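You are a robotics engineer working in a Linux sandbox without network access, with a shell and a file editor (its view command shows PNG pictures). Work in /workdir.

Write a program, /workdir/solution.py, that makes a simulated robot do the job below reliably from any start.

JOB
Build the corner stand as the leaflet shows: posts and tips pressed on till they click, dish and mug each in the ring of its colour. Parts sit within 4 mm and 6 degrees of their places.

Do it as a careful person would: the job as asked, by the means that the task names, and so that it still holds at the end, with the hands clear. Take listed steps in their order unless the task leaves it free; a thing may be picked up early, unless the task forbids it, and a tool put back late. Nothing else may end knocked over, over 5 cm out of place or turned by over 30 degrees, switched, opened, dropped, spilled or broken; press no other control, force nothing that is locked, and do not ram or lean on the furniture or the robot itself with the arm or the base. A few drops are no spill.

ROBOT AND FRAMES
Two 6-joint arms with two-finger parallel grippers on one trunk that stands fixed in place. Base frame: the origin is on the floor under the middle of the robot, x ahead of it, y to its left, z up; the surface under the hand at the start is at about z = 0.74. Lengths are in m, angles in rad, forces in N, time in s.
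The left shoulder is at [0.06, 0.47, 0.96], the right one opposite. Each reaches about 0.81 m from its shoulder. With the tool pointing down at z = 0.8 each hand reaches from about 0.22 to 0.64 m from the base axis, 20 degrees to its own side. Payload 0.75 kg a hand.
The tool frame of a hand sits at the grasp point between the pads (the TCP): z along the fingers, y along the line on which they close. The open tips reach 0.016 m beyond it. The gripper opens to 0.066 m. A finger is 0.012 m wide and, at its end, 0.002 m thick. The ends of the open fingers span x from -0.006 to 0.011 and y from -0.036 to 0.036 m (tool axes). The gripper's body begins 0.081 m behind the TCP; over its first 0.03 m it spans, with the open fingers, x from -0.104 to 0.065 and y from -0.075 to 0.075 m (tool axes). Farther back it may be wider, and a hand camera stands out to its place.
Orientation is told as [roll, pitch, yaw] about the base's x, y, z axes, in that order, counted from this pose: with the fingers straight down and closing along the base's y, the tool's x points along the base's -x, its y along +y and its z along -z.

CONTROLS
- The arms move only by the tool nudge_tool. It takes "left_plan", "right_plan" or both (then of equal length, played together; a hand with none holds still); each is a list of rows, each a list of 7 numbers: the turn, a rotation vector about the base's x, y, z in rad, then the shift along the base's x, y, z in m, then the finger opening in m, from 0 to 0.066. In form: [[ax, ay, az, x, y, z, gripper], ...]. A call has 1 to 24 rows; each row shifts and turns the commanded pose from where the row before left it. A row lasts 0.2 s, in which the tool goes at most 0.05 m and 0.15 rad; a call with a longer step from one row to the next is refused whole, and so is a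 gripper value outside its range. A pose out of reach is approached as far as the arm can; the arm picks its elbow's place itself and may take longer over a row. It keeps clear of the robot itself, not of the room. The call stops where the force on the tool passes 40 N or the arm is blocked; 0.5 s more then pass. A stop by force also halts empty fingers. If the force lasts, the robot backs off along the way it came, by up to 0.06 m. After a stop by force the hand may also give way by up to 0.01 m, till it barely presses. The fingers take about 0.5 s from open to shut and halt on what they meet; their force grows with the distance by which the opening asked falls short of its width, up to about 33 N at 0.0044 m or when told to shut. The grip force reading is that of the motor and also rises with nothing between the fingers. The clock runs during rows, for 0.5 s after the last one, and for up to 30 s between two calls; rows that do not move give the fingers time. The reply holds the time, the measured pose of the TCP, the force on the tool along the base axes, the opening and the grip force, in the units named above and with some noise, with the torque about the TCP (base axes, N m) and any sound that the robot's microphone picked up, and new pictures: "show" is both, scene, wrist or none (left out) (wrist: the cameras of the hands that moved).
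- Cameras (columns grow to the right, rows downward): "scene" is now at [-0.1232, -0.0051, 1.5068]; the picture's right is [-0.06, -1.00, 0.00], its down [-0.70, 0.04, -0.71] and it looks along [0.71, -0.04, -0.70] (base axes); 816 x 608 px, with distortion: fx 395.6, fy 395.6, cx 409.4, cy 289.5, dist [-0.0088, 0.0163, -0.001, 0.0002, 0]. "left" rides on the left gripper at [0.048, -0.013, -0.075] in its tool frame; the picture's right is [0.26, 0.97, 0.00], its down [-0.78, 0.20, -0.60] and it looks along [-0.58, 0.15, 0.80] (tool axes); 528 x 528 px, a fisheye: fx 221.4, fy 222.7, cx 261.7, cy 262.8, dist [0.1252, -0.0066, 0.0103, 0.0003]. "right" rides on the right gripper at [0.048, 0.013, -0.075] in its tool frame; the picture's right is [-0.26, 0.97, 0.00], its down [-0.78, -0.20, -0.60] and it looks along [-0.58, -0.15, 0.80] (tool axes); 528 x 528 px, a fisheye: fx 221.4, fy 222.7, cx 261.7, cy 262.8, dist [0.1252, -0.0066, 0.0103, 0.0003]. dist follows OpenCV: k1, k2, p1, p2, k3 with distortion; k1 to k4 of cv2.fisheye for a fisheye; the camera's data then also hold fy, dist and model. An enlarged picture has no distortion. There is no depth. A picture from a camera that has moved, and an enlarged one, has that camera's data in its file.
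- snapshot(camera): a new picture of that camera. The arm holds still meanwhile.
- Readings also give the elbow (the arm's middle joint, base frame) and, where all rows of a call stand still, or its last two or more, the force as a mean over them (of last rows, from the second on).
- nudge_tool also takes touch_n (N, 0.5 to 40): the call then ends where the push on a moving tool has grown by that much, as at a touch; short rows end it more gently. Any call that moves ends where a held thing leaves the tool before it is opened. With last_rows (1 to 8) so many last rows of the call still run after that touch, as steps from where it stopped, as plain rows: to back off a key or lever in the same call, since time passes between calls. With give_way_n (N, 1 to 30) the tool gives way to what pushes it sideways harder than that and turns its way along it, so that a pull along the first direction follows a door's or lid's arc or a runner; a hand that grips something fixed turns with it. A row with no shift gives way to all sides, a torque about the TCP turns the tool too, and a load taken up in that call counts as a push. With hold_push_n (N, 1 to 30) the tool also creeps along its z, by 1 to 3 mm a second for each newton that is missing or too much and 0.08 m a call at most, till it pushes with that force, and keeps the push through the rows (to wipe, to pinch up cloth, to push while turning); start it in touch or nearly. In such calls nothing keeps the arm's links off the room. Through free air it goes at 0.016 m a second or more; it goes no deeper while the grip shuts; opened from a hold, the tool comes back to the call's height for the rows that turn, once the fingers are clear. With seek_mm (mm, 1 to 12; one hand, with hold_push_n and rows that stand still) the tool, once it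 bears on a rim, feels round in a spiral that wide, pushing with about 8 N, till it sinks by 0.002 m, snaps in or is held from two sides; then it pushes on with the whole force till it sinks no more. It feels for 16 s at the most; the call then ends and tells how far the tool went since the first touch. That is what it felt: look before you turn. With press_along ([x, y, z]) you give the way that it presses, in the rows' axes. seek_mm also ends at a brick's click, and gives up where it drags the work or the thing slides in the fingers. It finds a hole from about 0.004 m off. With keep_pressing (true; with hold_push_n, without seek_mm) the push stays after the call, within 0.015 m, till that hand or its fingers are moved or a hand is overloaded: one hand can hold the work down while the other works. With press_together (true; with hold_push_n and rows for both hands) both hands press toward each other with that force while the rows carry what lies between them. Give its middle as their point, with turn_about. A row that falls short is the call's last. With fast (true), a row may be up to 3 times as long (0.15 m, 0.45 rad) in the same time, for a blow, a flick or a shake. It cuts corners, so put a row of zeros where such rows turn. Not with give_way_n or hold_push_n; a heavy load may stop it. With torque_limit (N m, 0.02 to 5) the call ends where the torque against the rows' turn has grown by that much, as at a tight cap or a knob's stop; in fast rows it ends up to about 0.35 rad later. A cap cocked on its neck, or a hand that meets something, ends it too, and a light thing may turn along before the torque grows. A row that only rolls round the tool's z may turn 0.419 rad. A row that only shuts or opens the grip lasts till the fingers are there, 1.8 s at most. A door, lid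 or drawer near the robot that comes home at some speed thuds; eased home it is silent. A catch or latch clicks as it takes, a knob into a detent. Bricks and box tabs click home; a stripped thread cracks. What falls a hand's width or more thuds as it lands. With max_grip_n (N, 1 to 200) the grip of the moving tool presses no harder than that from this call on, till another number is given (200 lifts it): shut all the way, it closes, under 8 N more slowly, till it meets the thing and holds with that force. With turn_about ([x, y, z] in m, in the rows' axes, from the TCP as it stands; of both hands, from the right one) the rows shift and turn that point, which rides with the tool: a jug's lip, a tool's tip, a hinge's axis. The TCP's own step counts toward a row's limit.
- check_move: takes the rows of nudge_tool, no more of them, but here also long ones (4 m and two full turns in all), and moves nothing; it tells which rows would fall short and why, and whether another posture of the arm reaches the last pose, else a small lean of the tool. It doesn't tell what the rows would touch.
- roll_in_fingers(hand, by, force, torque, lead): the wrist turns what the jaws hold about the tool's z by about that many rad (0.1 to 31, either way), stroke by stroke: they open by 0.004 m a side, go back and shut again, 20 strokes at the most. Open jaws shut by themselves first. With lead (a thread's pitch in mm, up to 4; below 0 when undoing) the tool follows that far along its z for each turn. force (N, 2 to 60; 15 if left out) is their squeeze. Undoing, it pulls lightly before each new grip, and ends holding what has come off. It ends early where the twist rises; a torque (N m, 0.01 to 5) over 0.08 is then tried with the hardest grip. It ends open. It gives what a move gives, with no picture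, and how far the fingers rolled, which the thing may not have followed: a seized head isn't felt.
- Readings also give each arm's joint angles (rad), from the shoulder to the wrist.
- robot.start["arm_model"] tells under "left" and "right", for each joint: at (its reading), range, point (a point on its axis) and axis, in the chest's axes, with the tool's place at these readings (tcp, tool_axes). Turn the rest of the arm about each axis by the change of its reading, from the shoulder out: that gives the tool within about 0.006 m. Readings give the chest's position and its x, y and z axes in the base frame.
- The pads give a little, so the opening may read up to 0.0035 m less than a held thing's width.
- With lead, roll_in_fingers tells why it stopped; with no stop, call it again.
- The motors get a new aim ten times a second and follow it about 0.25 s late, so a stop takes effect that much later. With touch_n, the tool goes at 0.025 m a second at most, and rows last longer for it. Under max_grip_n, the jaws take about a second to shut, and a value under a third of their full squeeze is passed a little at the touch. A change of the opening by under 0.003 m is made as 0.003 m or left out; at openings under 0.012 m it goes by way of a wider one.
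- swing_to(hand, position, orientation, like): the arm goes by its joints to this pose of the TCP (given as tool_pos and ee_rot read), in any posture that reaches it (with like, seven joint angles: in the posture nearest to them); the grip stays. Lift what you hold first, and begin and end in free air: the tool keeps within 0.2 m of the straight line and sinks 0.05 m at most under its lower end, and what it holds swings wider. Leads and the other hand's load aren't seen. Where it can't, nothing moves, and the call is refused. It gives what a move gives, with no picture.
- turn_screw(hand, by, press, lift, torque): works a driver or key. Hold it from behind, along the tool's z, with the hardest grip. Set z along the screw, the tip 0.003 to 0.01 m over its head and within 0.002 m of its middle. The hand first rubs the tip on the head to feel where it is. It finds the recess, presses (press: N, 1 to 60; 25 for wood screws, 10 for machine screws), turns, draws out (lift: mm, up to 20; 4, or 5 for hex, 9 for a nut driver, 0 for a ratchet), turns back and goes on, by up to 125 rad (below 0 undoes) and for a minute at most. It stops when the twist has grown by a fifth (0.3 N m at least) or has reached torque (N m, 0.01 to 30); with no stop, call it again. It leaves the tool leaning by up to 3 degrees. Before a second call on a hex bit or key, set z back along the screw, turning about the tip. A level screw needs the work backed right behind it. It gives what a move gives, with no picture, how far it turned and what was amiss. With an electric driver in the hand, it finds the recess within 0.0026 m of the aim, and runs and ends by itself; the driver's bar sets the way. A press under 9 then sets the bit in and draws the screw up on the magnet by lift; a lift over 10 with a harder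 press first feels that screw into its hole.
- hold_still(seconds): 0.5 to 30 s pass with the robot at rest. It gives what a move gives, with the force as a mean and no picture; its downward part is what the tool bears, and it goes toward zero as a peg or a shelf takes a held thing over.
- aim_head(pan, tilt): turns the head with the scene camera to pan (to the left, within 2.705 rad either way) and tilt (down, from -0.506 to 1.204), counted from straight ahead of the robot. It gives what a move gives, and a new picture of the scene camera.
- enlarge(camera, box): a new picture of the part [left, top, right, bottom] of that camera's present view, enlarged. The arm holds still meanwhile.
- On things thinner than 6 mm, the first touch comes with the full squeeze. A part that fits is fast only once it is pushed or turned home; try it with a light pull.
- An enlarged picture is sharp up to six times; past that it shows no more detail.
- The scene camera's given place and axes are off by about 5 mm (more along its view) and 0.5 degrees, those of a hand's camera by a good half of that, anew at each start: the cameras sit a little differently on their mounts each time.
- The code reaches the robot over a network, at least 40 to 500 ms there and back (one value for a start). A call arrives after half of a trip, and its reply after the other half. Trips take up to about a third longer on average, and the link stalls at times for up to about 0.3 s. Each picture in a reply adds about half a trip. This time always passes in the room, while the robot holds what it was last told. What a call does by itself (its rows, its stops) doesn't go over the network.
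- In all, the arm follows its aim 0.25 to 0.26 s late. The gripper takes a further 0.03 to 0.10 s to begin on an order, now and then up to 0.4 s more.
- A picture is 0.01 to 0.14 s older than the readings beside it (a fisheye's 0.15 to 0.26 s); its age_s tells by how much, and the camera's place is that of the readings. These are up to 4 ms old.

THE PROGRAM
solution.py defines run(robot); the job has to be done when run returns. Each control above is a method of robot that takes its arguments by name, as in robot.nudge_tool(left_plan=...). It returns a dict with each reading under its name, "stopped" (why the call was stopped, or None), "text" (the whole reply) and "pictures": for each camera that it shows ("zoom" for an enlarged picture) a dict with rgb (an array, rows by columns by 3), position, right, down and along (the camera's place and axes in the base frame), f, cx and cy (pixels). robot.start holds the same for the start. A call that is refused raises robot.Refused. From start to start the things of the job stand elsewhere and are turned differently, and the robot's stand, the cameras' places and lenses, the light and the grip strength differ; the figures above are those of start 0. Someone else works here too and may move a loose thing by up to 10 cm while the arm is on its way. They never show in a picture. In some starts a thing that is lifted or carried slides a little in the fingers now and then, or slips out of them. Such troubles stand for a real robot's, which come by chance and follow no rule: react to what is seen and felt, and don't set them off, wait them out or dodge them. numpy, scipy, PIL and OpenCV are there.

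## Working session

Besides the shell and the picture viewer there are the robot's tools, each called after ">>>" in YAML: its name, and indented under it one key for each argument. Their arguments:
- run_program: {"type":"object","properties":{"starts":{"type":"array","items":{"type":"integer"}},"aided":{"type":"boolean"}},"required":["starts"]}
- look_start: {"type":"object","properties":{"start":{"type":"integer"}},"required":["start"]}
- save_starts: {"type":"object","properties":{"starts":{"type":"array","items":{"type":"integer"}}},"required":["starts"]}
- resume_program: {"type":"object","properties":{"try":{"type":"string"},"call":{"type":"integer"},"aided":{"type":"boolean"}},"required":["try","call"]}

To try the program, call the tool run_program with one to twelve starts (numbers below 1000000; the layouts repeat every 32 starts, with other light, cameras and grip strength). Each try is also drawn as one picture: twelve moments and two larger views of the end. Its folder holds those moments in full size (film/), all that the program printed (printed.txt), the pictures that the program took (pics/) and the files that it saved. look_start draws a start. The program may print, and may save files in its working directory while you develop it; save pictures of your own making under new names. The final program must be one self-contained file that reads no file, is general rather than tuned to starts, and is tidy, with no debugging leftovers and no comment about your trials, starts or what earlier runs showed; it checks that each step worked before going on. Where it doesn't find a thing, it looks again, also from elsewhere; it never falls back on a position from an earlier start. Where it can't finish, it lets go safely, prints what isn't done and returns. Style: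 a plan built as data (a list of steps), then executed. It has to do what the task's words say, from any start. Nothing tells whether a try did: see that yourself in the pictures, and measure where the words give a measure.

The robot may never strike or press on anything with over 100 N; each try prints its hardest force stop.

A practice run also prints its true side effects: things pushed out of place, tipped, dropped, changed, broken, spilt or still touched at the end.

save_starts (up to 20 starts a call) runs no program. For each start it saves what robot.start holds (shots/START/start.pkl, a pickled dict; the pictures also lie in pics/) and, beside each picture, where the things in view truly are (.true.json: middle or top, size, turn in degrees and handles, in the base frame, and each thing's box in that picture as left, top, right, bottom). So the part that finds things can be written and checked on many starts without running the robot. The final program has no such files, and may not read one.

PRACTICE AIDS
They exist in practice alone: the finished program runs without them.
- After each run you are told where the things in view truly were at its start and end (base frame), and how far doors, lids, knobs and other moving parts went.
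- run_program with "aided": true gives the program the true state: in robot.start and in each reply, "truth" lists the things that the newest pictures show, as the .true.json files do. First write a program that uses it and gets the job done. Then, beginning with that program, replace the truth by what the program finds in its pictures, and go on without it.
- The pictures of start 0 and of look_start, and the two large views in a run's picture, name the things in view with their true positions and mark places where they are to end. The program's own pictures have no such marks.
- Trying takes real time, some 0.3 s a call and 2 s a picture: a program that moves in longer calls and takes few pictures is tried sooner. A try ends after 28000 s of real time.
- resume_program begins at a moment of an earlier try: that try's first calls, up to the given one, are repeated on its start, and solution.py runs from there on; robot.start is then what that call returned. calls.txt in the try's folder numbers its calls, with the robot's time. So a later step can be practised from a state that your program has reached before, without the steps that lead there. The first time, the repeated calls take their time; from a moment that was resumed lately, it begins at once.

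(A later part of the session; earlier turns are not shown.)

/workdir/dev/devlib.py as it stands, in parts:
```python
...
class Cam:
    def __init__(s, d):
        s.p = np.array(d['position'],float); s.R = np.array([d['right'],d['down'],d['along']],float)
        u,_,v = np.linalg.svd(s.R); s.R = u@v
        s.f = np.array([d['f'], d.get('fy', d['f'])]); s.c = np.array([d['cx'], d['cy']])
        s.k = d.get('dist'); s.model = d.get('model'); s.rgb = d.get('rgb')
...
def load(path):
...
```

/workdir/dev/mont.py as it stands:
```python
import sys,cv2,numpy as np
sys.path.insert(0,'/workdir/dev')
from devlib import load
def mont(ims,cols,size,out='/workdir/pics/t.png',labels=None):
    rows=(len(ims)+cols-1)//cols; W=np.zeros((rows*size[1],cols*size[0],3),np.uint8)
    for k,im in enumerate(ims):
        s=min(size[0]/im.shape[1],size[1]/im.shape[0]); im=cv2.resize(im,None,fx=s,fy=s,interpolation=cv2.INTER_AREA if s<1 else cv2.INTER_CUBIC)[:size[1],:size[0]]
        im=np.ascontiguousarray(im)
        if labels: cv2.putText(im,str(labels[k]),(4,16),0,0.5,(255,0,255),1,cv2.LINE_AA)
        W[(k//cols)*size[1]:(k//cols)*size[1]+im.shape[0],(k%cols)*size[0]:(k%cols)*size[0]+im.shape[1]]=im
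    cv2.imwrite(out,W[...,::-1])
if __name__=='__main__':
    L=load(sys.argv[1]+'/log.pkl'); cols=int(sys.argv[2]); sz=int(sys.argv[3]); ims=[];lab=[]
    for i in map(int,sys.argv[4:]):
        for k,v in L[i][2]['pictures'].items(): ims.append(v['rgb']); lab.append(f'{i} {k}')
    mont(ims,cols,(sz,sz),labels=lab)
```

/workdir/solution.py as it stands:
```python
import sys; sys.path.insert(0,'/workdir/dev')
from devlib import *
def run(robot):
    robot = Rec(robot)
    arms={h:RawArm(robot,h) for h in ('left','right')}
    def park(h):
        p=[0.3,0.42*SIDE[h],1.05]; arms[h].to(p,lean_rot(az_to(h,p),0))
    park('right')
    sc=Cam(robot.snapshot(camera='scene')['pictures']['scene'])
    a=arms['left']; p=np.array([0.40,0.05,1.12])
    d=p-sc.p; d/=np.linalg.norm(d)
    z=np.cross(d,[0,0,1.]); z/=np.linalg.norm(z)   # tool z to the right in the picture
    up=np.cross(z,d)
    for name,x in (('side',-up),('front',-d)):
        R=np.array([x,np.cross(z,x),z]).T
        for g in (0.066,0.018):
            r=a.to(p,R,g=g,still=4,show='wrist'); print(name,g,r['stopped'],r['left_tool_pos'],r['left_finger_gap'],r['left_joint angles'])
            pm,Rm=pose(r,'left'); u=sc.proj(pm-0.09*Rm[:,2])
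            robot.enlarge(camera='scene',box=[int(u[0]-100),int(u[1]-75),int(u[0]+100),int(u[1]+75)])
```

View /workdir/pics/t.png

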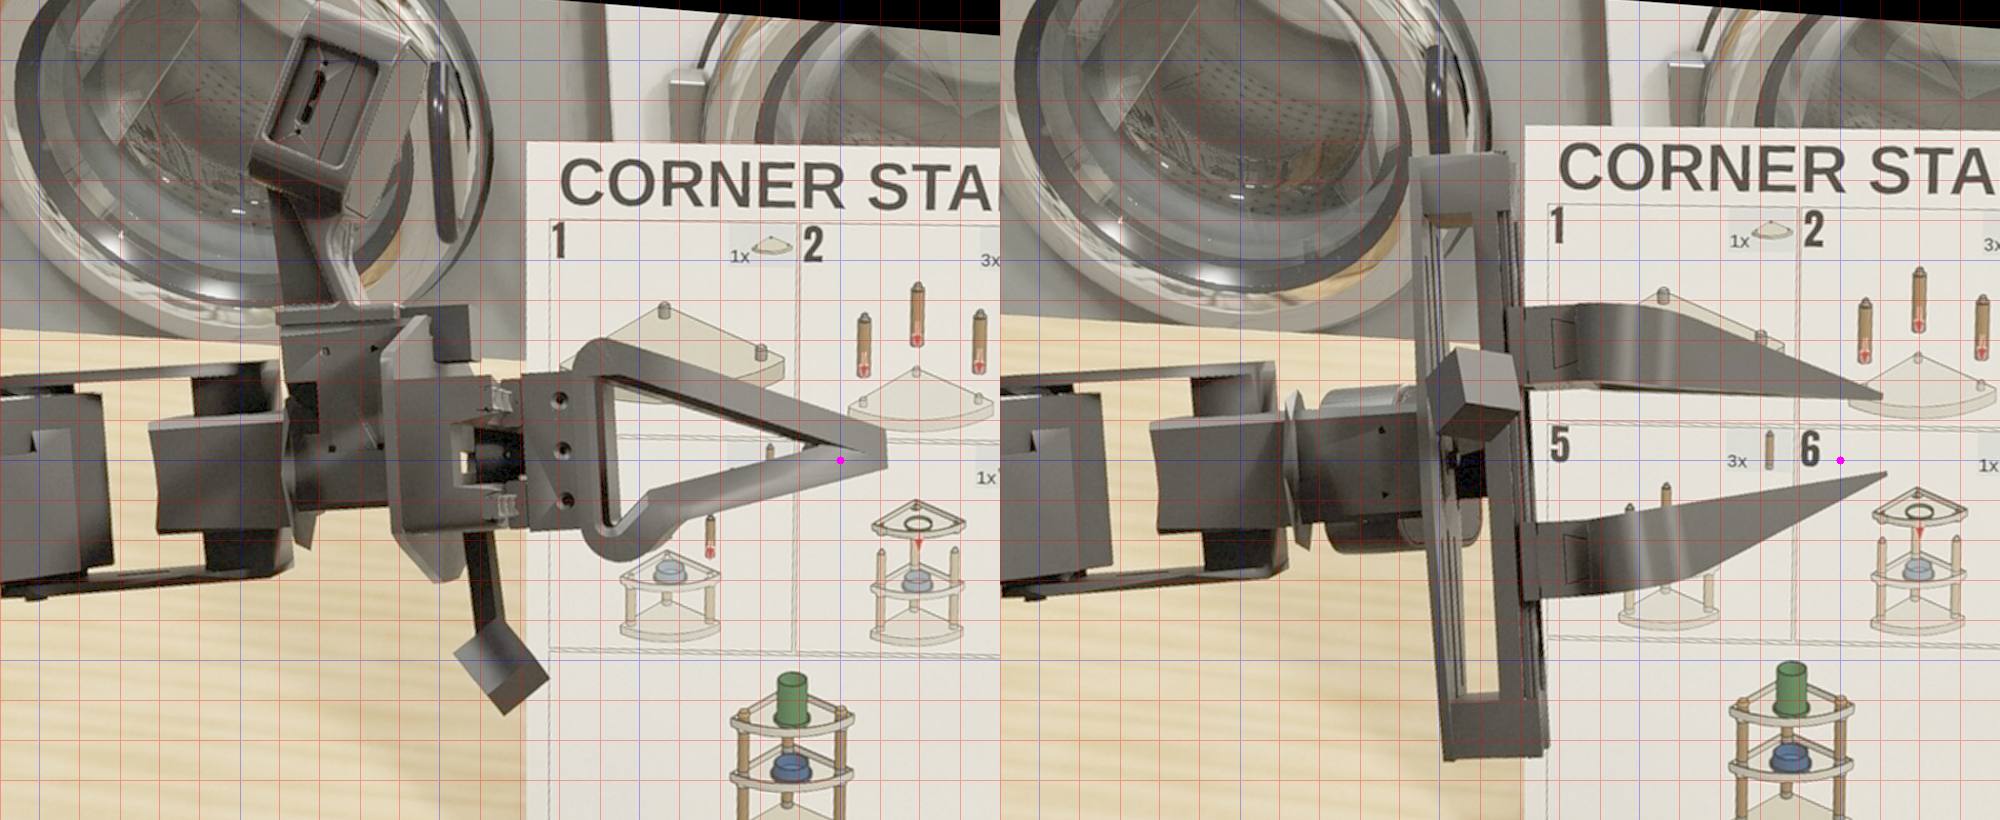

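```bash
cd /workdir
mkdir -p src; cat > src/a_geom.py <<'EOF'
import itertools

import cv2
import numpy as np
from scipy.ndimage import gaussian_filter1d
from scipy.spatial import ConvexHull
from scipy.spatial.transform import Rotation

# ----------------------------------------------------------------------------
# Poses (4 x 4 matrices in the base frame)
# ----------------------------------------------------------------------------

UP = np.array([0.0, 0.0, 1.0])
FINGERS_DOWN = np.diag([-1.0, 1.0, -1.0])
inv, norm = np.linalg.inv, np.linalg.norm


def turn(vector):
    return cv2.Rodrigues(np.array(vector, float))[0]


def turn_vector(matrix):
    return Rotation.from_matrix(matrix).as_rotvec()


def pose(position=(0, 0, 0), axes=np.eye(3)):
    result = np.eye(4)
    result[:3, :3], result[:3, 3] = axes, position
    return result


def flat_pose(x, y, z, yaw=0.0):
    return pose((x, y, z), turn(yaw * UP))


def yaw_of(frame):
    return np.arctan2(frame[1, 0], frame[0, 0])


def lean_of(frame):
    return np.arccos(np.clip(frame[2, 2], -1, 1))


def wrap(angle):
    return (angle + np.pi) % (2 * np.pi) - np.pi


def apply(frame, points):
    return np.asarray(points, float) @ frame[:3, :3].T + frame[:3, 3]


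def shifted(frame, shift):
    return pose(frame[:3, 3] + shift, frame[:3, :3])


def twisted(frame, twist):
    """The frame shifted by twist[:3] and turned by twist[3:] about its origin."""
    return pose(frame[:3, 3] + twist[:3], turn(twist[3:]) @ frame[:3, :3])


def twist_between(start, goal):
    return np.r_[goal[:3, 3] - start[:3, 3], turn_vector(goal[:3, :3] @ start[:3, :3].T)]


def unit(vectors):
    vectors = np.asarray(vectors, float)
    return vectors / np.maximum(norm(vectors, axis=-1, keepdims=True), 1e-12)


def swing(a, b):
    """The shortest turn that takes direction a to direction b."""
    axis = np.cross(a, b)
    return turn(unit(axis) * np.arctan2(norm(axis), np.dot(a, b)))
EOF
cat > src/b_solids.py <<'EOF'


# ----------------------------------------------------------------------------
# Solids: they cast rays, give their edges and tell how near a point is
# ----------------------------------------------------------------------------

# How each material looks: brightness, orange against blue, green.
LOOKS = {
    "table": (0.62, 0.18, 0.03), "tray": (0.52, 0.0, 0.0), "marble": (0.63, 0.02, 0.0),
    "white": (0.65, 0.01, 0.0), "bamboo": (0.58, 0.32, 0.02), "steel": (0.56, 0.02, 0.0),
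    "ferrule": (0.45, 0.0, 0.0), "blue": (0.58, -0.33, -0.02), "green": (0.55, 0.02, 0.26),
    "robot": (0.42, 0.0, 0.0), "paper": (0.63, 0.04, 0.01), "room": (0.60, 0.04, 0.0)}
MATERIAL = {name: number for number, name in enumerate(LOOKS)}
LOOK = np.array(list(LOOKS.values()))


class Lathe:
    """A body of revolution about an upright axis; the profile lists (radius, height, material)."""

    def __init__(self, profile, centre=(0.0, 0.0)):
        self.centre = np.array([*centre, 0.0])
        self.r, self.z = np.array([p[:2] for p in profile], float).T
        self.materials = [MATERIAL[p[2]] for p in profile[1:]]

    def bands(self):
        return zip(self.r[:-1], self.z[:-1], self.r[1:], self.z[1:], self.materials)

    def corners(self):
        reach = self.r.max()
        return self.centre + list(itertools.product((-reach, reach), (-reach, reach),
                                                    (self.z.min(), self.z.max())))

    def cast(self, eye, rays):
        ex, ey, ez = eye - self.centre
        dx, dy, dz = rays.T
        depth, seen = np.full(len(rays), np.inf), np.zeros(len(rays), int)
        for r0, z0, r1, z1, material in self.bands():
            with np.errstate(all="ignore"):
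                if z0 == z1:
                    t = (z0 - ez) / dz
                    r = np.hypot(ex + t * dx, ey + t * dy)
                    hits = [(t, (r - r0) * (r - r1) <= 0)]
                else:
                    slope = (r1 - r0) / (z1 - z0)
                    r = r0 + slope * (ez - z0)
                    a = dx * dx + dy * dy - (slope * dz) ** 2
                    b = ex * dx + ey * dy - r * slope * dz
                    root = np.sqrt(b * b - a * (ex * ex + ey * ey - r * r))
                    hits = [(t, (ez + t * dz - z0) * (ez + t * dz - z1) <= 0)
                            for t in ((-b - root) / a, (-b + root) / a)]
                for t, within in hits:
                    nearer = within & (t > 0) & (t < depth)
                    depth[nearer], seen[nearer] = t[nearer], material
        return depth, seen

    def edges(self, eye, spacing):
        """Points and directions along the rings and along the outline as seen from eye."""
        for r, z in set(zip(self.r, self.z)):
            if r > 0:
                angle = np.linspace(0, 2 * np.pi, max(12, int(2 * np.pi * r / spacing)), False)
                out = np.stack([np.cos(angle), np.sin(angle), 0 * angle], -1)
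                yield self.centre + r * out + z * UP, np.cross(UP, out)
        ex, ey, ez = eye - self.centre
        for r0, z0, r1, z1, _ in self.bands():
            if z0 == z1:
                continue
            slope = (r1 - r0) / (z1 - z0)
            cosine = (r0 + slope * (ez - z0)) / max(np.hypot(ex, ey), 1e-9)
            count = int(abs(z1 - z0) / spacing)
            if abs(cosine) < 1 and count:
                share = ((np.arange(count) + 0.5) / count)[:, None]
                for side in (-1, 1):
                    angle = np.arctan2(ey, ex) + side * np.arccos(cosine)
                    out = np.array([np.cos(angle), np.sin(angle), 0.0])
                    a, b = r0 * out + z0 * UP, r1 * out + z1 * UP
                    yield self.centre + a + share * (b - a), np.tile(unit(b - a), (count, 1))

    def distance(self, points):
        """Distance to the cylinder that encloses the body."""
        p = points - self.centre
        side = np.hypot(p[:, 0], p[:, 1]) - self.r.max()
        end = np.maximum(self.z.min() - p[:, 2], p[:, 2] - self.z.max())
        return np.hypot(np.maximum(side, 0), np.maximum(end, 0)) + np.minimum(np.maximum(side, end), 0)


class Block:
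    """The convex hull of some points; a hollow is a second block cut out of it from above."""

    def __init__(self, points, material, outlines=(), hollow=None):
        self.points = np.array(points, float)
        self.planes = np.unique(ConvexHull(self.points).equations.round(7), axis=0)
        self.material, self.outlines, self.hollow = MATERIAL[material], outlines, hollow

    def corners(self):
        return self.points

    def crossing(self, eye, rays):
        """Where the rays enter and leave the hull."""
        height = self.planes[:, :3] @ eye + self.planes[:, 3]
        rate = rays @ self.planes[:, :3].T
        t = -height / np.where(rate == 0, 1e-12, rate)
        return np.where(rate < 0, t, -np.inf).max(1), np.where(rate >= 0, t, np.inf).min(1)

    def cast(self, eye, rays):
        enter, leave = self.crossing(eye, rays)
        if self.hollow:
            start, end = self.hollow.crossing(eye, rays)
            enter = np.where((start <= enter) & (enter < end), end, enter)
        return np.where((0 < enter) & (enter < leave), enter, np.inf), np.full(len(rays), self.material)

    def edges(self, eye, spacing):
        for line in self.outlines:
            for a, b in zip(line[:-1], line[1:]):
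                count = max(1, round(norm(b - a) / spacing))
                share = ((np.arange(count) + 0.5) / count)[:, None]
                yield a + share * (b - a), np.tile(unit(b - a), (count, 1))

    def distance(self, points):
        """At most the distance to the body; below zero inside it."""
        outer = (points @ self.planes[:, :3].T + self.planes[:, 3]).max(1)
        return np.maximum(outer, -self.hollow.distance(points)) if self.hollow else outer


def box(x, y, z, material):
    return Block(list(itertools.product(x, y, z)), material)


def level(outline, z):
    return np.c_[outline, np.full(len(outline), z)]


class Thing:
    """A rigid body with a pose; one that has a holder moves with that hand."""

    def __init__(self, kind, frame, solids=None):
        self.kind, self.pose, self.holder = kind, frame, None
        self.reshape(solids or SHAPES[kind])

    def reshape(self, solids):
        self.solids = solids
        corners = np.vstack([solid.corners() for solid in solids])
        self.middle = (corners.min(0) + corners.max(0)) / 2
        self.size = norm(corners - self.middle, axis=1).max()

    @property
    def place(self):
        return self.pose[:3, 3]

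    @property
    def centre(self):
        return apply(self.pose, self.middle)

    def distance(self, points):
        local = apply(inv(self.pose), points)
        return np.min([solid.distance(local) for solid in self.solids], axis=0)


def cast(things, eye, rays):
    """For each ray: how far it goes, the material it meets and the index of that thing."""
    depth = np.full(len(rays), np.inf)
    material, owner = np.full(len(rays), MATERIAL["room"]), np.full(len(rays), -1)
    for index, thing in enumerate(things):
        offset = thing.centre - eye
        near = np.flatnonzero(offset @ offset - np.maximum(rays @ offset, 0) ** 2 < thing.size ** 2)
        if not len(near):
            continue
        local_eye, local_rays = apply(inv(thing.pose), eye), rays[near] @ thing.pose[:3, :3]
        for solid in thing.solids:
            t, seen = solid.cast(local_eye, local_rays)
            nearer = t < depth[near]
            which = near[nearer]
            depth[which], material[which], owner[which] = t[nearer], seen[nearer], index
    return depth, material, owner
EOF
cat > dev/shapes_dev.py <<'EOF'
G0=dict(R=0.14,slab=0.020,bev=0.0012,pa=0.014,pb=0.1225,pegr=0.005,pegh=0.012,pegc=0.0016,
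  postr=0.009,fer=0.012,wood=0.086,pinr=0.0045,pinc=0.0015,
  sR=0.14,s0=0.008,sf=0.012,st=0.024,wall=0.003,ringh=0.006,bx=0.063,bi=0.031,bo=0.034,gx=0.062,gi=0.0265,go=0.0295,
  t0=0.009,tz1=0.010,t2=0.010,tz2=0.016,t3=0.0075,
  dr=0.028,di=0.025,df=0.004,mr=0.024,mi=0.0215,mf=0.005)
def sector(radius, inset=0.0, n=12):
    a=np.linspace(0,np.pi/2,n+1); pts=np.vstack([[0,0],radius*np.c_[np.cos(a),np.sin(a)]])
    if inset:
        d=unit(np.roll(pts,-1,0)-pts); nrm=np.c_[-d[:,1],d[:,0]]; m=np.roll(nrm,1,0)
        pts=pts+inset*(nrm+m)/(1+(nrm*m).sum(1))[:,None]
    return pts
def sides(outline,z,trim=0.006):
    p=level(outline,z); o=p[0]; a,b=p[1],p[-1]; arc=p[1:].copy()
    arc[0]+=trim*unit(arc[1]-arc[0]); arc[-1]+=trim*unit(arc[-2]-arc[-1])
    return [np.array([o+trim*unit(a-o),a-trim*unit(a-o)]),arc,np.array([b-trim*unit(b-o),o+trim*unit(b-o)])]
def make_shapes(G):
    g=type('g',(),G)
    pegs=[(g.pa,g.pa),(g.pb,g.pa),(g.pa,g.pb)]
    def peg(c,z,r,h,ch,m): return Lathe([(r,z,m),(r,z+h-ch,m),(r-ch,z+h,m),(0,z+h,m)],c)
    n=G.get('n',12)
    o=sector(g.R,0,n); oi=sector(g.R,g.bev,n)
    S={}
    S['base']=[Block(np.vstack([level(o,0),level(o,g.slab-g.bev),level(oi,g.slab)]),'marble',sides(sector(g.R,g.bev*0.3,n),g.slab-g.bev*0.3)+sides(sector(g.R,g.bev*0.3,n),g.bev*0.3))]+[peg(c,g.slab,g.pegr,g.pegh,g.pegc,'steel') for c in pegs]
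    S['post']=[Lathe([(0,0,'ferrule'),(g.postr,0,'ferrule'),(g.postr,g.fer,'ferrule'),(g.postr,g.wood,'bamboo'),(g.pinr,g.wood,'bamboo'),(g.pinr,0.094-g.pinc,'steel'),(g.pinr-g.pinc,0.094,'steel'),(0,0.094,'steel')])]
    o=sector(g.sR,0,n); oi=sector(g.sR,g.wall,n)
    for name,col,c,ri,ro,sr,top in (('soap shelf','blue',g.bx,g.bi,g.bo,0.005,0.029),('mug shelf','green',g.gx,g.gi,g.go,0.004,0.026)):
        S[name]=[Block(np.vstack([level(o,g.s0),level(o,g.st)]),'white',sides(o,g.s0)+sides(o,g.st),Block(np.vstack([level(oi,g.sf),level(oi,g.st+0.05)]),'white')),
                 Lathe([(ro,g.sf,col),(ro,g.sf+g.ringh,col),(ri,g.sf+g.ringh,col),(ri,g.sf,col)],(c,c))]
        S[name]+=[Lathe([(0,0,'white'),(0.01,0,'white'),(0.01,g.sf+0.003,'white'),(sr,g.sf+0.003,'white'),(sr,top,'white'),(0,top,'white')],p) for p in pegs]
    S['tip']=[Lathe([(r,z,'bamboo') for r,z in [(0,0),(g.t0,0),(g.t0,g.tz1),(g.t2,g.tz2),(g.t3,0.022),(0,0.022)]])]
    S['dish']=[Lathe([(r,z,'blue') for r,z in [(0,0),(g.dr,0),(g.dr,0.024),(g.di,0.024),(g.di,g.df),(0,g.df)]])]
    S['mug']=[Lathe([(r,z,'green') for r,z in [(0,0),(g.mr,0),(g.mr,0.075),(g.mi,0.075),(g.mi,g.mf),(0,g.mf)]])]
    rr=np.array([[sx*(0.17-0.012)+0.012*np.cos(a+k*np.pi/2),sy*(0.095-0.012)+0.012*np.sin(a+k*np.pi/2)] for k,(sx,sy) in enumerate(((1,1),(-1,1),(-1,-1),(1,-1))) for a in (0,np.pi/4,np.pi/2)])
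    lines=lambda z:[level(rr[[k,(k+1)%12]],z) for k in (2,5,8,11)]
    S['tray']=[Block(np.vstack([level(rr,0),level(rr,0.011)]),'tray',lines(0.001)+lines(0.010),Block(np.vstack([level(rr*[0.975,0.955],0.005),level(rr*[0.975,0.955],0.06)]),'tray'))]
    S['table']=[box((0.24,1.0),(-0.8,0.9),(-0.03,0),'table')]
    return S
def hand_solids(side, gap):
    fingers=[Block([(x,s*(gap/2+y),z) for xs,ys,z in (((-0.006,0.007),(-0.001,0.003),0.017),((-0.03,0.03),(0.006,0.028),-0.05),((-0.03,0.03),(0.007,0.029),-0.08)) for x in xs for y in ys],'robot') for s in (-1,1)]
    return fingers+[box((-0.02,0.02),(-0.076,0.076),(-0.108,-0.079),'robot'),box((-0.035,0.033),(-0.03,0.03),(-0.21,-0.09),'robot'),
        box((-0.115,-0.035),(-0.024,0.024),(-0.147,-0.098),'robot')]
SHAPES=make_shapes(G0)
EOF
cat > src/d_vision.py <<'EOF'


# ----------------------------------------------------------------------------
# Pictures, and fitting the models' edges to them
# ----------------------------------------------------------------------------

def camera_pose(picture):
    u, _, v = np.linalg.svd(np.array([picture["right"], picture["down"], picture["along"]], float).T)
    return pose(picture["position"], u @ v)


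def features(rgb):
    """Brightness, orange against blue and green, on the scale of LOOKS."""
    red, green, blue = np.moveaxis(rgb.astype(np.float32), -1, 0)
    total = red + green + blue + 30
    return np.stack([0.12 * np.log(total / 3), (red - blue) / total,
                     (green - (red + blue) / 2) / total], -1).astype(np.float32)


def sample(image, pixels):
    flat = np.asarray(pixels, np.float32).reshape(-1, 2)
    grid = np.resize(flat, (len(flat) // 1024 + 1, 1024, 2))
    values = cv2.remap(image, grid, None, cv2.INTER_LINEAR, borderMode=cv2.BORDER_REPLICATE)
    return values.reshape(-1, *image.shape[2:])[:len(flat)].reshape(*np.shape(pixels)[:-1], *image.shape[2:])


class View:
    """A picture taken by a camera that sits at `mount` on `rig` (anything with a pose)."""

    def __init__(self, picture, rig, mount=np.eye(4)):
        self.rig, self.mount = rig, mount
        self.focal = np.array([picture["f"], picture.get("fy", picture["f"])], float)
        self.middle = np.array([picture["cx"], picture["cy"]], float)
        self.model, self.dist = picture.get("model"), picture.get("dist")
        self.rgb = picture["rgb"]
        self.size = np.array(self.rgb.shape[1::-1])
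        self.features = features(self.rgb)

    @property
    def pose(self):
        return self.rig.pose @ self.mount

    @property
    def eye(self):
        return self.pose[:3, 3]

    def project(self, points):
        p = apply(inv(self.pose), points)
        off_axis = np.hypot(p[..., :1], p[..., 1:2])
        if self.model == "fisheye":
            angle = np.arctan2(off_axis, p[..., 2:])
            xy = unit(p[..., :2]) * angle * np.polyval([*self.dist[::-1], 1], angle ** 2)
        else:
            xy = p[..., :2] / np.maximum(p[..., 2:], 1e-4)
            if self.model:
                k1, k2, p1, p2, k3 = self.dist
                r2 = np.minimum((xy ** 2).sum(-1, keepdims=True), 4.0)
                xy = xy * (np.polyval([k3, k2, k1, 1], r2) + 2 * xy @ [[p2], [p1]]) + r2 * [p2, p1]
        return xy * self.focal + self.middle

    def rays(self, pixels):
        pixels = np.asarray(pixels, float)
        xy = ((pixels - self.middle) / self.focal).reshape(-1, 2)
        if self.model == "fisheye":
            angles = np.linspace(0, 1.7, 600)
            angle = np.interp(norm(xy, axis=1), angles * np.polyval([*self.dist[::-1], 1], angles ** 2), angles)
            local = np.c_[unit(xy) * np.sin(angle)[:, None], np.cos(angle)]
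        else:
            if self.model:
                xy = cv2.undistortPoints(xy[:, None], np.eye(3), np.array(self.dist, float))[:, 0]
            local = unit(np.c_[xy, np.ones(len(xy))])
        return (local @ self.pose[:3, :3].T).reshape(*pixels.shape[:-1], 3)

    def on_level(self, pixels, z):
        rays = self.rays(pixels)
        return self.eye + rays * (z - self.eye[2]) / rays[..., 2:]

    def shows(self, pixels, border=4):
        inside = ((pixels > border) & (pixels < self.size - 1 - border)).all(-1)
        if self.model == "fisheye":
            inside &= norm(pixels - self.middle, axis=-1) < 275
        return inside

    def scale_at(self, point):
        """About how many pixels a metre takes at that point."""
        return self.focal[0] / norm(point - self.eye)


class Edges:
    """The points of a thing's edges at which a view should show a change of colour."""

    def __init__(self, view, thing, things, spacing=5.0):
        self.view, self.thing = view, thing
        eye, scale = view.eye, view.scale_at(thing.centre)
        pieces = [piece for solid in thing.solids
                  for piece in solid.edges(apply(inv(thing.pose), eye), max(spacing / scale, 0.0006))]
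        local, along = (np.vstack(part) for part in zip(*pieces))
        points, along = apply(thing.pose, local), along @ thing.pose[:3, :3].T
        shown = view.shows(view.project(points)) & ((points - eye) @ view.pose[:3, 2] > 0.005)
        local, points, along = local[shown], points[shown], along[shown]
        depth = norm(points - eye, axis=1)
        across = unit(np.cross(points - eye, along))
        steps = np.array([-2.5 / scale - 0.0003, -0.0003, 0.0003, 2.5 / scale + 0.0003])
        beside = points + steps[:, None, None] * across
        reach, material, owner = (a.reshape(4, -1) for a in cast(things, eye, unit(beside - eye).reshape(-1, 3)))
        change = LOOK[material[2]] - LOOK[material[1]]
        front = np.argmin(reach[1:3], axis=0) + 1, np.arange(len(points))
        keep = ((owner[front] == things.index(thing)) & (abs(reach[front] - depth) < 0.004)
                & (material[0] == material[1]) & (material[2] == material[3]) & (norm(change, axis=1) > 0.05)
                & (material != MATERIAL["robot"]).all(0) & (material != MATERIAL["room"]).all(0))
        self.local, self.change = local[keep], change[keep]
        self.pixels = view.project(points[keep])
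        tangent = unit(view.project(points[keep] + 1e-4 * along[keep]) - self.pixels)
        self.normals = tangent[:, ::-1] * [1, -1]
        side = view.project(points[keep] + 1e-4 * across[keep]) - self.pixels
        self.normals *= np.sign((side * self.normals).sum(1, keepdims=True))
        self.found = np.zeros(len(self.local), bool)
        self.targets = self.pixels

    def search(self, reach):
        """Looks up to `reach` pixels across each edge for the change of colour."""
        if not len(self.local):
            return
        offsets = np.arange(-reach - 4, reach + 4.1, 0.5)
        line = self.pixels[:, None] + offsets[:, None] * self.normals[:, None]
        tangent = (self.normals[:, ::-1] * [1, -1])[:, None]
        strip = np.mean([sample(self.view.features, line + k * tangent) for k in (-1.5, 0, 1.5)], axis=0)
        slope = 2 * gaussian_filter1d(np.einsum("ijk,ik->ij", strip, unit(self.change)), 2.0, axis=1, order=1)
        peak = (slope >= np.roll(slope, 1, 1)) & (slope > np.roll(slope, -1, 1)) & (abs(offsets) <= reach)
        expected = norm(self.change, axis=1, keepdims=True) / 4
        merit = np.where(peak, np.minimum(slope / expected, 1.2) * np.exp(-(offsets / (1.3 * reach)) ** 2), 0)
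        best, rows = merit.argmax(1).clip(1, len(offsets) - 2), np.arange(len(slope))
        before, top, after = (slope[rows, best + k] for k in (-1, 0, 1))
        offset = offsets[best] + 0.25 * (before - after) / np.minimum(before - 2 * top + after, -1e-9)
        self.found = (merit[rows, best] > 0) & (top > np.maximum(0.15 * expected[:, 0], 0.004))
        self.targets = self.pixels + np.where(self.found, offset, 0)[:, None] * self.normals

    def errors(self):
        return ((self.targets - self.view.project(apply(self.thing.pose, self.local))) * self.normals).sum(1)

    def support(self, tolerance=1.5):
        """How many of the points lie on an edge of the picture."""
        return int((self.found & (abs(self.errors()) < tolerance)).sum())

    def slopes(self, free):
        """How the errors fall with a twist of each free body."""
        points = apply(self.thing.pose, self.local)
        here = self.view.project(points)
        pull = np.stack([((self.view.project(points + 1e-5 * axis) - here) * self.normals).sum(1)
                         for axis in np.eye(3)], -1) / 1e-5
        columns = []
        for body in free:
            sign = (body is self.thing or body is self.thing.holder) - (body is self.view.rig)
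            columns.append(sign * np.c_[pull, np.cross(points - body.pose[:3, 3], pull)])
        return np.hstack(columns)
EOF
cat > dev/core.py <<'EOF'
import glob,pickle,json,os,sys
sys.path.insert(0,'/workdir/dev')
for _f in ['src/a_geom.py','src/b_solids.py','dev/shapes_dev.py','src/d_vision.py']:
    exec(compile(open('/workdir/'+_f).read(),_f,'exec'))
from devlib import load, Rec
from mont import mont
np.set_printoptions(precision=4, suppress=True, linewidth=170)
class Rig:
    def __init__(s,p): s.pose=p
def truth_things(ts):
    out=[Thing('table',flat_pose(0,0,0.74))]
    for t in ts:
        n=t['name']; c=np.array(t['centre']); z=c[2]-t['size'][2]/2; yaw=np.radians(t['yaw']-90)
        k={'marble stand base':'base','bamboo post':'post','post tip':'tip','round soap dish':'dish','tooth mug':'mug','black shelf tray':'tray','black post tray':'tray'}.get(n,n)
        if k not in SHAPES: continue
        if t['tilt']==0: z=t['foot_top_z'][0]
        P=flat_pose(c[0],c[1],z,yaw)
        if k in('base','soap shelf','mug shelf'): P=P@pose((-0.07,-0.07,0))
        out.append(Thing(k,P))
    return out
def draw(view,edges,scale=1):
    im=cv2.resize(view.rgb,None,fx=scale,fy=scale,interpolation=cv2.INTER_CUBIC) if scale!=1 else view.rgb.copy()
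    for e in edges:
        if e.view is not view or not len(e.local): continue
        px=view.project(apply(e.thing.pose,e.local)); ok=e.found&(abs(e.errors())<1.5)
        for p,o in zip(px,ok):
            q=((p+0.5)*scale-0.5)*16
            cv2.circle(im,(int(q[0]),int(q[1])),18,(0,255,255) if o else (255,0,0),-1,cv2.LINE_AA,4)
    return im
EOF
cat > dev/t4.py <<'EOF'
from core import *
import time
L=load('../runs/007_start0/log.pkl')
things=truth_things(json.load(open('../shots/0/pics/000_scene.true.json'))['things'])
ims=[]
for i in (4,5,7,10,19,23):
    p=list(L[i][2]['pictures'].values())[0]; v=View(p,Rig(camera_pose(p)))
    t=time.time(); E=[Edges(v,th,things) for th in things[1:]]; [e.search(4) for e in E]; print(time.time()-t,sum(len(e.local) for e in E))
    ims.append(draw(v,E))
mont(ims,3,(660,528))
EOF
cd dev; python3 t4.py
```

```text
0.025908231735229492 379
0.032742977142333984 639
0.038707733154296875 1143
0.03712606430053711 328
0.023700952529907227 348
0.044809818267822266 566
```

View /workdir/pics/t.png

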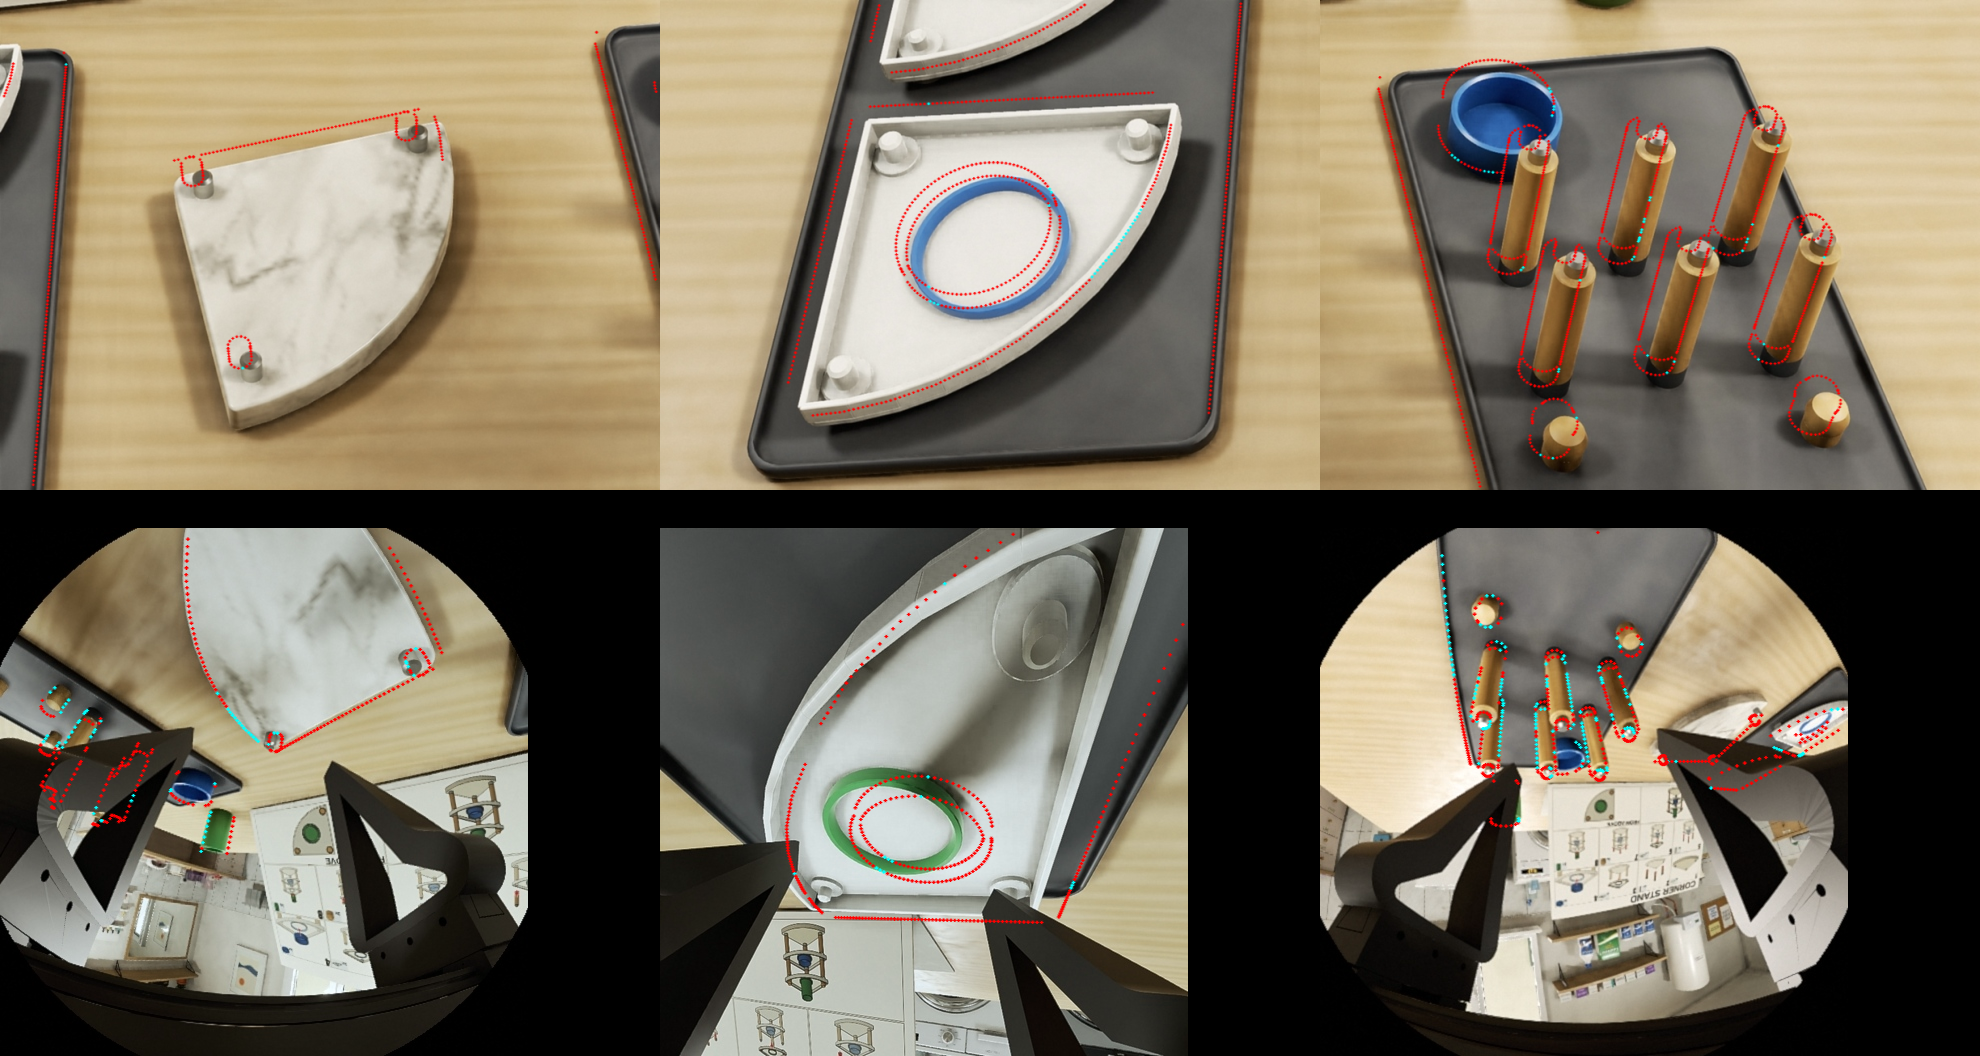

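```bash
cd /workdir; cat >> src/d_vision.py <<'EOF'


def best_shift(view, edges, radius):
    """The shift in pixels that lays the edges best on the picture, and its score (about 1 at best)."""
    pixels, normals, change = (np.vstack([getattr(e, name) for e in edges])
                               for name in ("pixels", "normals", "change"))
    if len(pixels) < 8:
        return np.zeros(2), 0.0
    some = slice(None, None, len(pixels) // 400 + 1)
    pixels, normals, change = pixels[some], normals[some], change[some]
    step = max(1.5, radius / 18)
    soft = cv2.GaussianBlur(view.features, (0, 0), step)
    gradient = [cv2.Sobel(soft, cv2.CV_32F, *order) * (step * 2.5 / 8) for order in ((1, 0), (0, 1))]
    line = np.arange(-radius, radius + 0.1, step)
    shifts = np.array([s for s in itertools.product(line, line) if norm(s) <= radius])
    spots = pixels + shifts[:, None]
    weight = change / (change ** 2).sum(1, keepdims=True)
    rise = sum(np.einsum("ijk,jk->ij", sample(g, spots), weight * normals[:, [k]]) for k, g in enumerate(gradient))
    score = np.clip(2 * rise, -0.5, 1).mean(1) * (1 - 0.15 * (norm(shifts, axis=1) / radius) ** 2)
    return shifts[score.argmax()], score.max()


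def spread(shift, tilt, height=None, yaw=None):
    """The covariance of a twist."""
    return np.diag(np.array([shift, shift, shift if height is None else height,
                             tilt, tilt, tilt if yaw is None else yaw]) ** 2)


def move_body(body, twist, things):
    """Twists a body, and with it what it holds."""
    before = body.pose
    body.pose = twisted(before, twist)
    for thing in things:
        if thing.holder is body:
            thing.pose = body.pose @ inv(before) @ thing.pose


def fit(views, things, subjects, priors, reaches=(10, 6, 4, 3), gone=None):
    """Moves the bodies in `priors` (body: covariance) till the subjects' edges lie on the pictures.

    `gone` tells how far some bodies already are from their priors. Returns the edges and the covariance.
    """
    free = list(priors)
    firmness = block_diag(*[inv(priors[body]) for body in free])
    moved = np.concatenate([(gone or {}).get(body, np.zeros(6)) for body in free])
    for reach in reaches:
        edges = [Edges(view, thing, things) for view in views for thing in subjects]
        edges = [e for e in edges if len(e.local)]
        for e in edges:
            e.search(reach)
        slopes = [e.slopes(free) for e in edges]
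        for width in (0.6 * reach, 0.35 * reach, 0.25 * reach):
            normal, pull = firmness.copy(), -firmness @ moved
            for e, slope in zip(edges, slopes):
                noise = np.hypot(1.0, 0.00025 * e.view.scale_at(e.thing.centre))
                errors = e.errors()
                weight = e.found / (1 + (errors / width) ** 2) ** 2 / noise ** 2
                normal += slope.T @ (weight[:, None] * slope)
                pull += slope.T @ (weight * errors)
            step = np.linalg.solve(normal, pull)
            moved = moved + step
            for body, twist in zip(free, step.reshape(-1, 6)):
                move_body(body, twist, things)
    covariance = inv(normal)
    return edges, {body: covariance[6 * k:6 * k + 6, 6 * k:6 * k + 6] for k, body in enumerate(free)}
EOF
sed -i 's/^from scipy.ndimage/from scipy.linalg import block_diag\nfrom scipy.ndimage/' src/a_geom.py
python3 - <<'EOF'
import re
s=open('/workdir/dev/shapes_dev.py').read()
old=s[s.index("    S['base']="):s.index("+[peg(c,g.slab")]
s=s.replace(old,"    S['base']=[Block(np.vstack([level(o,g.bev),level(o,g.slab-g.bev)]),'marble',sides(o,g.slab-g.bev)+sides(o,g.bev))]")
s=s.replace("o=sector(g.R,0,n); oi","o=sector(g.R,g.inset,n); oi").replace("bev=0.0012","bev=0.0005,inset=0.0003")
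s=s.replace("o=sector(g.sR,0,n); oi=sector(g.sR,g.wall,n)","o=sector(g.sR,g.sin,n); oi=sector(g.sR,g.wall,n)").replace("sR=0.14,","sR=0.14,sin=0.0001,")
open('/workdir/dev/shapes_dev.py','w').write(s)
EOF
cat >> dev/core.py <<'EOF'
def lock_rig(view,things,subjects,radius):
    E=[Edges(view,t,things) for t in subjects]
    sh,sc=best_shift(view,E,radius); px=np.vstack([e.pixels for e in E]).mean(0)
    R=swing(view.rays(px+sh),view.rays(px)); tw=np.r_[0,0,0,turn_vector(R)]
    tw[:3]=(R-np.eye(3))@(view.rig.pose[:3,3]-view.eye)
    move_body(view.rig,tw,things); return tw,sc
def calibrate(groups, keys, rounds=6, G=None):
    """groups: list of (views, things, subjects, priors)"""
    from scipy.spatial import cKDTree
    G=dict(G or G0)
    def setshapes(G):
        S=make_shapes(G)
        for _,things,_,_ in groups:
            for t in things:
                if t.kind in S: t.reshape(S[t.kind])
        return S
    for rd in range(rounds):
        setshapes(G); reach=[8,6,4,3,3,3,3,3,3,3][rd]
        H=np.eye(len(keys))/0.003**2; g=np.zeros(len(keys)); tot=[0,0,0]
        SS=[make_shapes({**G,k:G[k]+2e-5}) for k in keys]
        for views,things,subjects,priors in groups:
            E,_=fit(views,things,subjects,priors,(reach,reach)); free=list(priors)
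            Js=[];Jg=[];w=[];er=[]
            for e in E:
                eye=apply(inv(e.thing.pose),e.view.eye); sp=max(5/e.view.scale_at(e.thing.centre),0.0006)
                base=e.view.project(apply(e.thing.pose,e.local)); cols=[]
                for S in SS:
                    P=np.vstack([p for s in S[e.thing.kind] for p,_ in s.edges(eye,sp)])
                    d,i=cKDTree(P).query(e.local); c=((e.view.project(apply(e.thing.pose,P[i]))-base)*e.normals).sum(1)/2e-5
                    cols.append(np.where(d<1e-4,c,0))
                Jg.append(np.array(cols).T); Js.append(e.slopes(free)); r=e.errors(); er.append(r); w.append(e.found/(1+(r/(0.4*reach))**2)**2)
                tot[0]+=len(r); tot[1]+=e.support(); tot[2]+=(np.minimum(abs(r),1.5)*e.found).sum()
            Js,Jg,w,er=np.vstack(Js),np.vstack(Jg),np.concatenate(w),np.concatenate(er)
            A=Js.T@(w[:,None]*Js)+block_diag(*[inv(priors[b]) for b in free]); B=Js.T@(w[:,None]*Jg); Ai=inv(A)
            H+=Jg.T@(w[:,None]*Jg)-B.T@Ai@B; g+=Jg.T@(w*er)-B.T@Ai@(Js.T@(w*er))
        st=np.linalg.solve(H,g)
        for k,s in zip(keys,st): G[k]+=s
        print(rd,tot[0],tot[1],'mean err %.3f'%(tot[2]/tot[0]))
    setshapes(G)
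    print(' '.join('%s=%.2f(%.2f)'%(k,G[k]*1e3,s*1e3) for k,s in zip(keys,np.sqrt(np.diag(inv(H))))))
    return G
EOF
cat > dev/t4.py <<'EOF'
from core import *
L=load('../runs/007_start0/log.pkl')
things=truth_things(json.load(open('../shots/0/pics/000_scene.true.json'))['things'])
sub=[t for t in things if t.kind not in('table','tray')]
views=[];rigs={}
for i in range(4,29):
    if not L[i][2]['pictures']: continue
    p=list(L[i][2]['pictures'].values())[0]; key=tuple(np.round(np.array(p['position'])/0.01)) 
    new=not any(norm(r.read[:3,3]-p['position'])<0.004 for r in rigs.values())
    if new: rig=rigs[i]=Rig(camera_pose(p)); rig.read=rig.pose.copy()
    v=View(p,rig,inv(rig.read)@camera_pose(p)); views.append(v)
    if new:
        tw,sc=lock_rig(v,things,sub,40)
        fit([v],things,sub,{rig:spread(0.01,0.08)},(12,10,8,6,4))
        d=twist_between(rig.read,rig.pose); print(i,round(sc,2),(d[:3]*1e3).round(1),np.degrees(d[3:]).round(2))
pri={r:spread(0.01,0.05) for r in rigs.values()}
pri.update({t:spread(0.001,1e-5,1e-5,0.01) for t in sub})
keys=[k for k in G0 if k not in('wall','df','mf','di','mi','bev')]
for n in (12,):
    G=calibrate([(views,things,sub,pri)],keys,7,{**G0,'n':n})
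E,_=fit(views,things,sub,pri,(3,))
mont([draw(views[k],E) for k in (7,8,11,12,15,16,18,19,21)],3,(528,528))
EOF
cd dev; time python3 t4.py
```

```text
4 0.82 [-14.8  12.7 -13.9] [-0.56 -1.57 -0.05]
10 0.45 [2.7 7.9 0.9] [-1.94  0.55 -0.29]
13 0.41 [-0.6  7.2 -0.5] [-2.83  0.52 -0.74]
14 0.5 [-0.9  4.2 -1.4] [-2.66  0.31  0.34]
16 0.61 [ 0.6  5.3 -0.6] [-2.79  0.43 -0.75]
18 0.49 [ 0.4  8.4 -1.8] [-0.87 -1.3   1.41]
23 0.53 [-2.8  1.5 -2.5] [ 0.96 -1.33 -1.37]
25 0.55 [-3.3  0.3  2.1] [ 0.36 -0.68 -1.43]
27 0.49 [-5.3  3.6 -5.2] [ 0.7  -1.51 -1.2 ]
28 0.76 [5.6 9.5 4.9] [-1.44  0.84 -1.15]
0 9709 6246 mean err 0.723
1 9628 7140 mean err 0.566
2 9655 7307 mean err 0.512
3 9692 7337 mean err 0.464
4 9683 7312 mean err 0.457
5 9671 7312 mean err 0.451
6 9670 7327 mean err 0.447
R=141.76(0.45) slab=17.62(0.16) inset=-0.14(0.19) pa=13.96(0.20) pb=124.77(0.24) pegr=5.04(0.02) pegh=12.65(0.26) pegc=1.81(0.25) postr=8.97(0.02) fer=11.01(0.10) wood=87.01(0.14) pinr=4.20(0.05) pinc=0.45(0.13) sR=140.63(0.33) sin=-1.04(0.16) s0=8.78(0.20) sf=11.58(0.17) st=23.38(0.18) ringh=6.04(0.04) bx=64.19(0.15) bi=30.34(0.05) bo=33.83(0.05) gx=64.13(0.15) gi=26.24(0.05) go=29.74(0.05) t0=9.25(0.03) tz1=8.41(0.34) t2=10.24(0.03) tz2=15.15(0.11) t3=7.66(0.06) dr=27.06(0.07) mr=21.61(0.10)
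real	0m41.038s
user	0m43.563s
sys	0m0.350s
```

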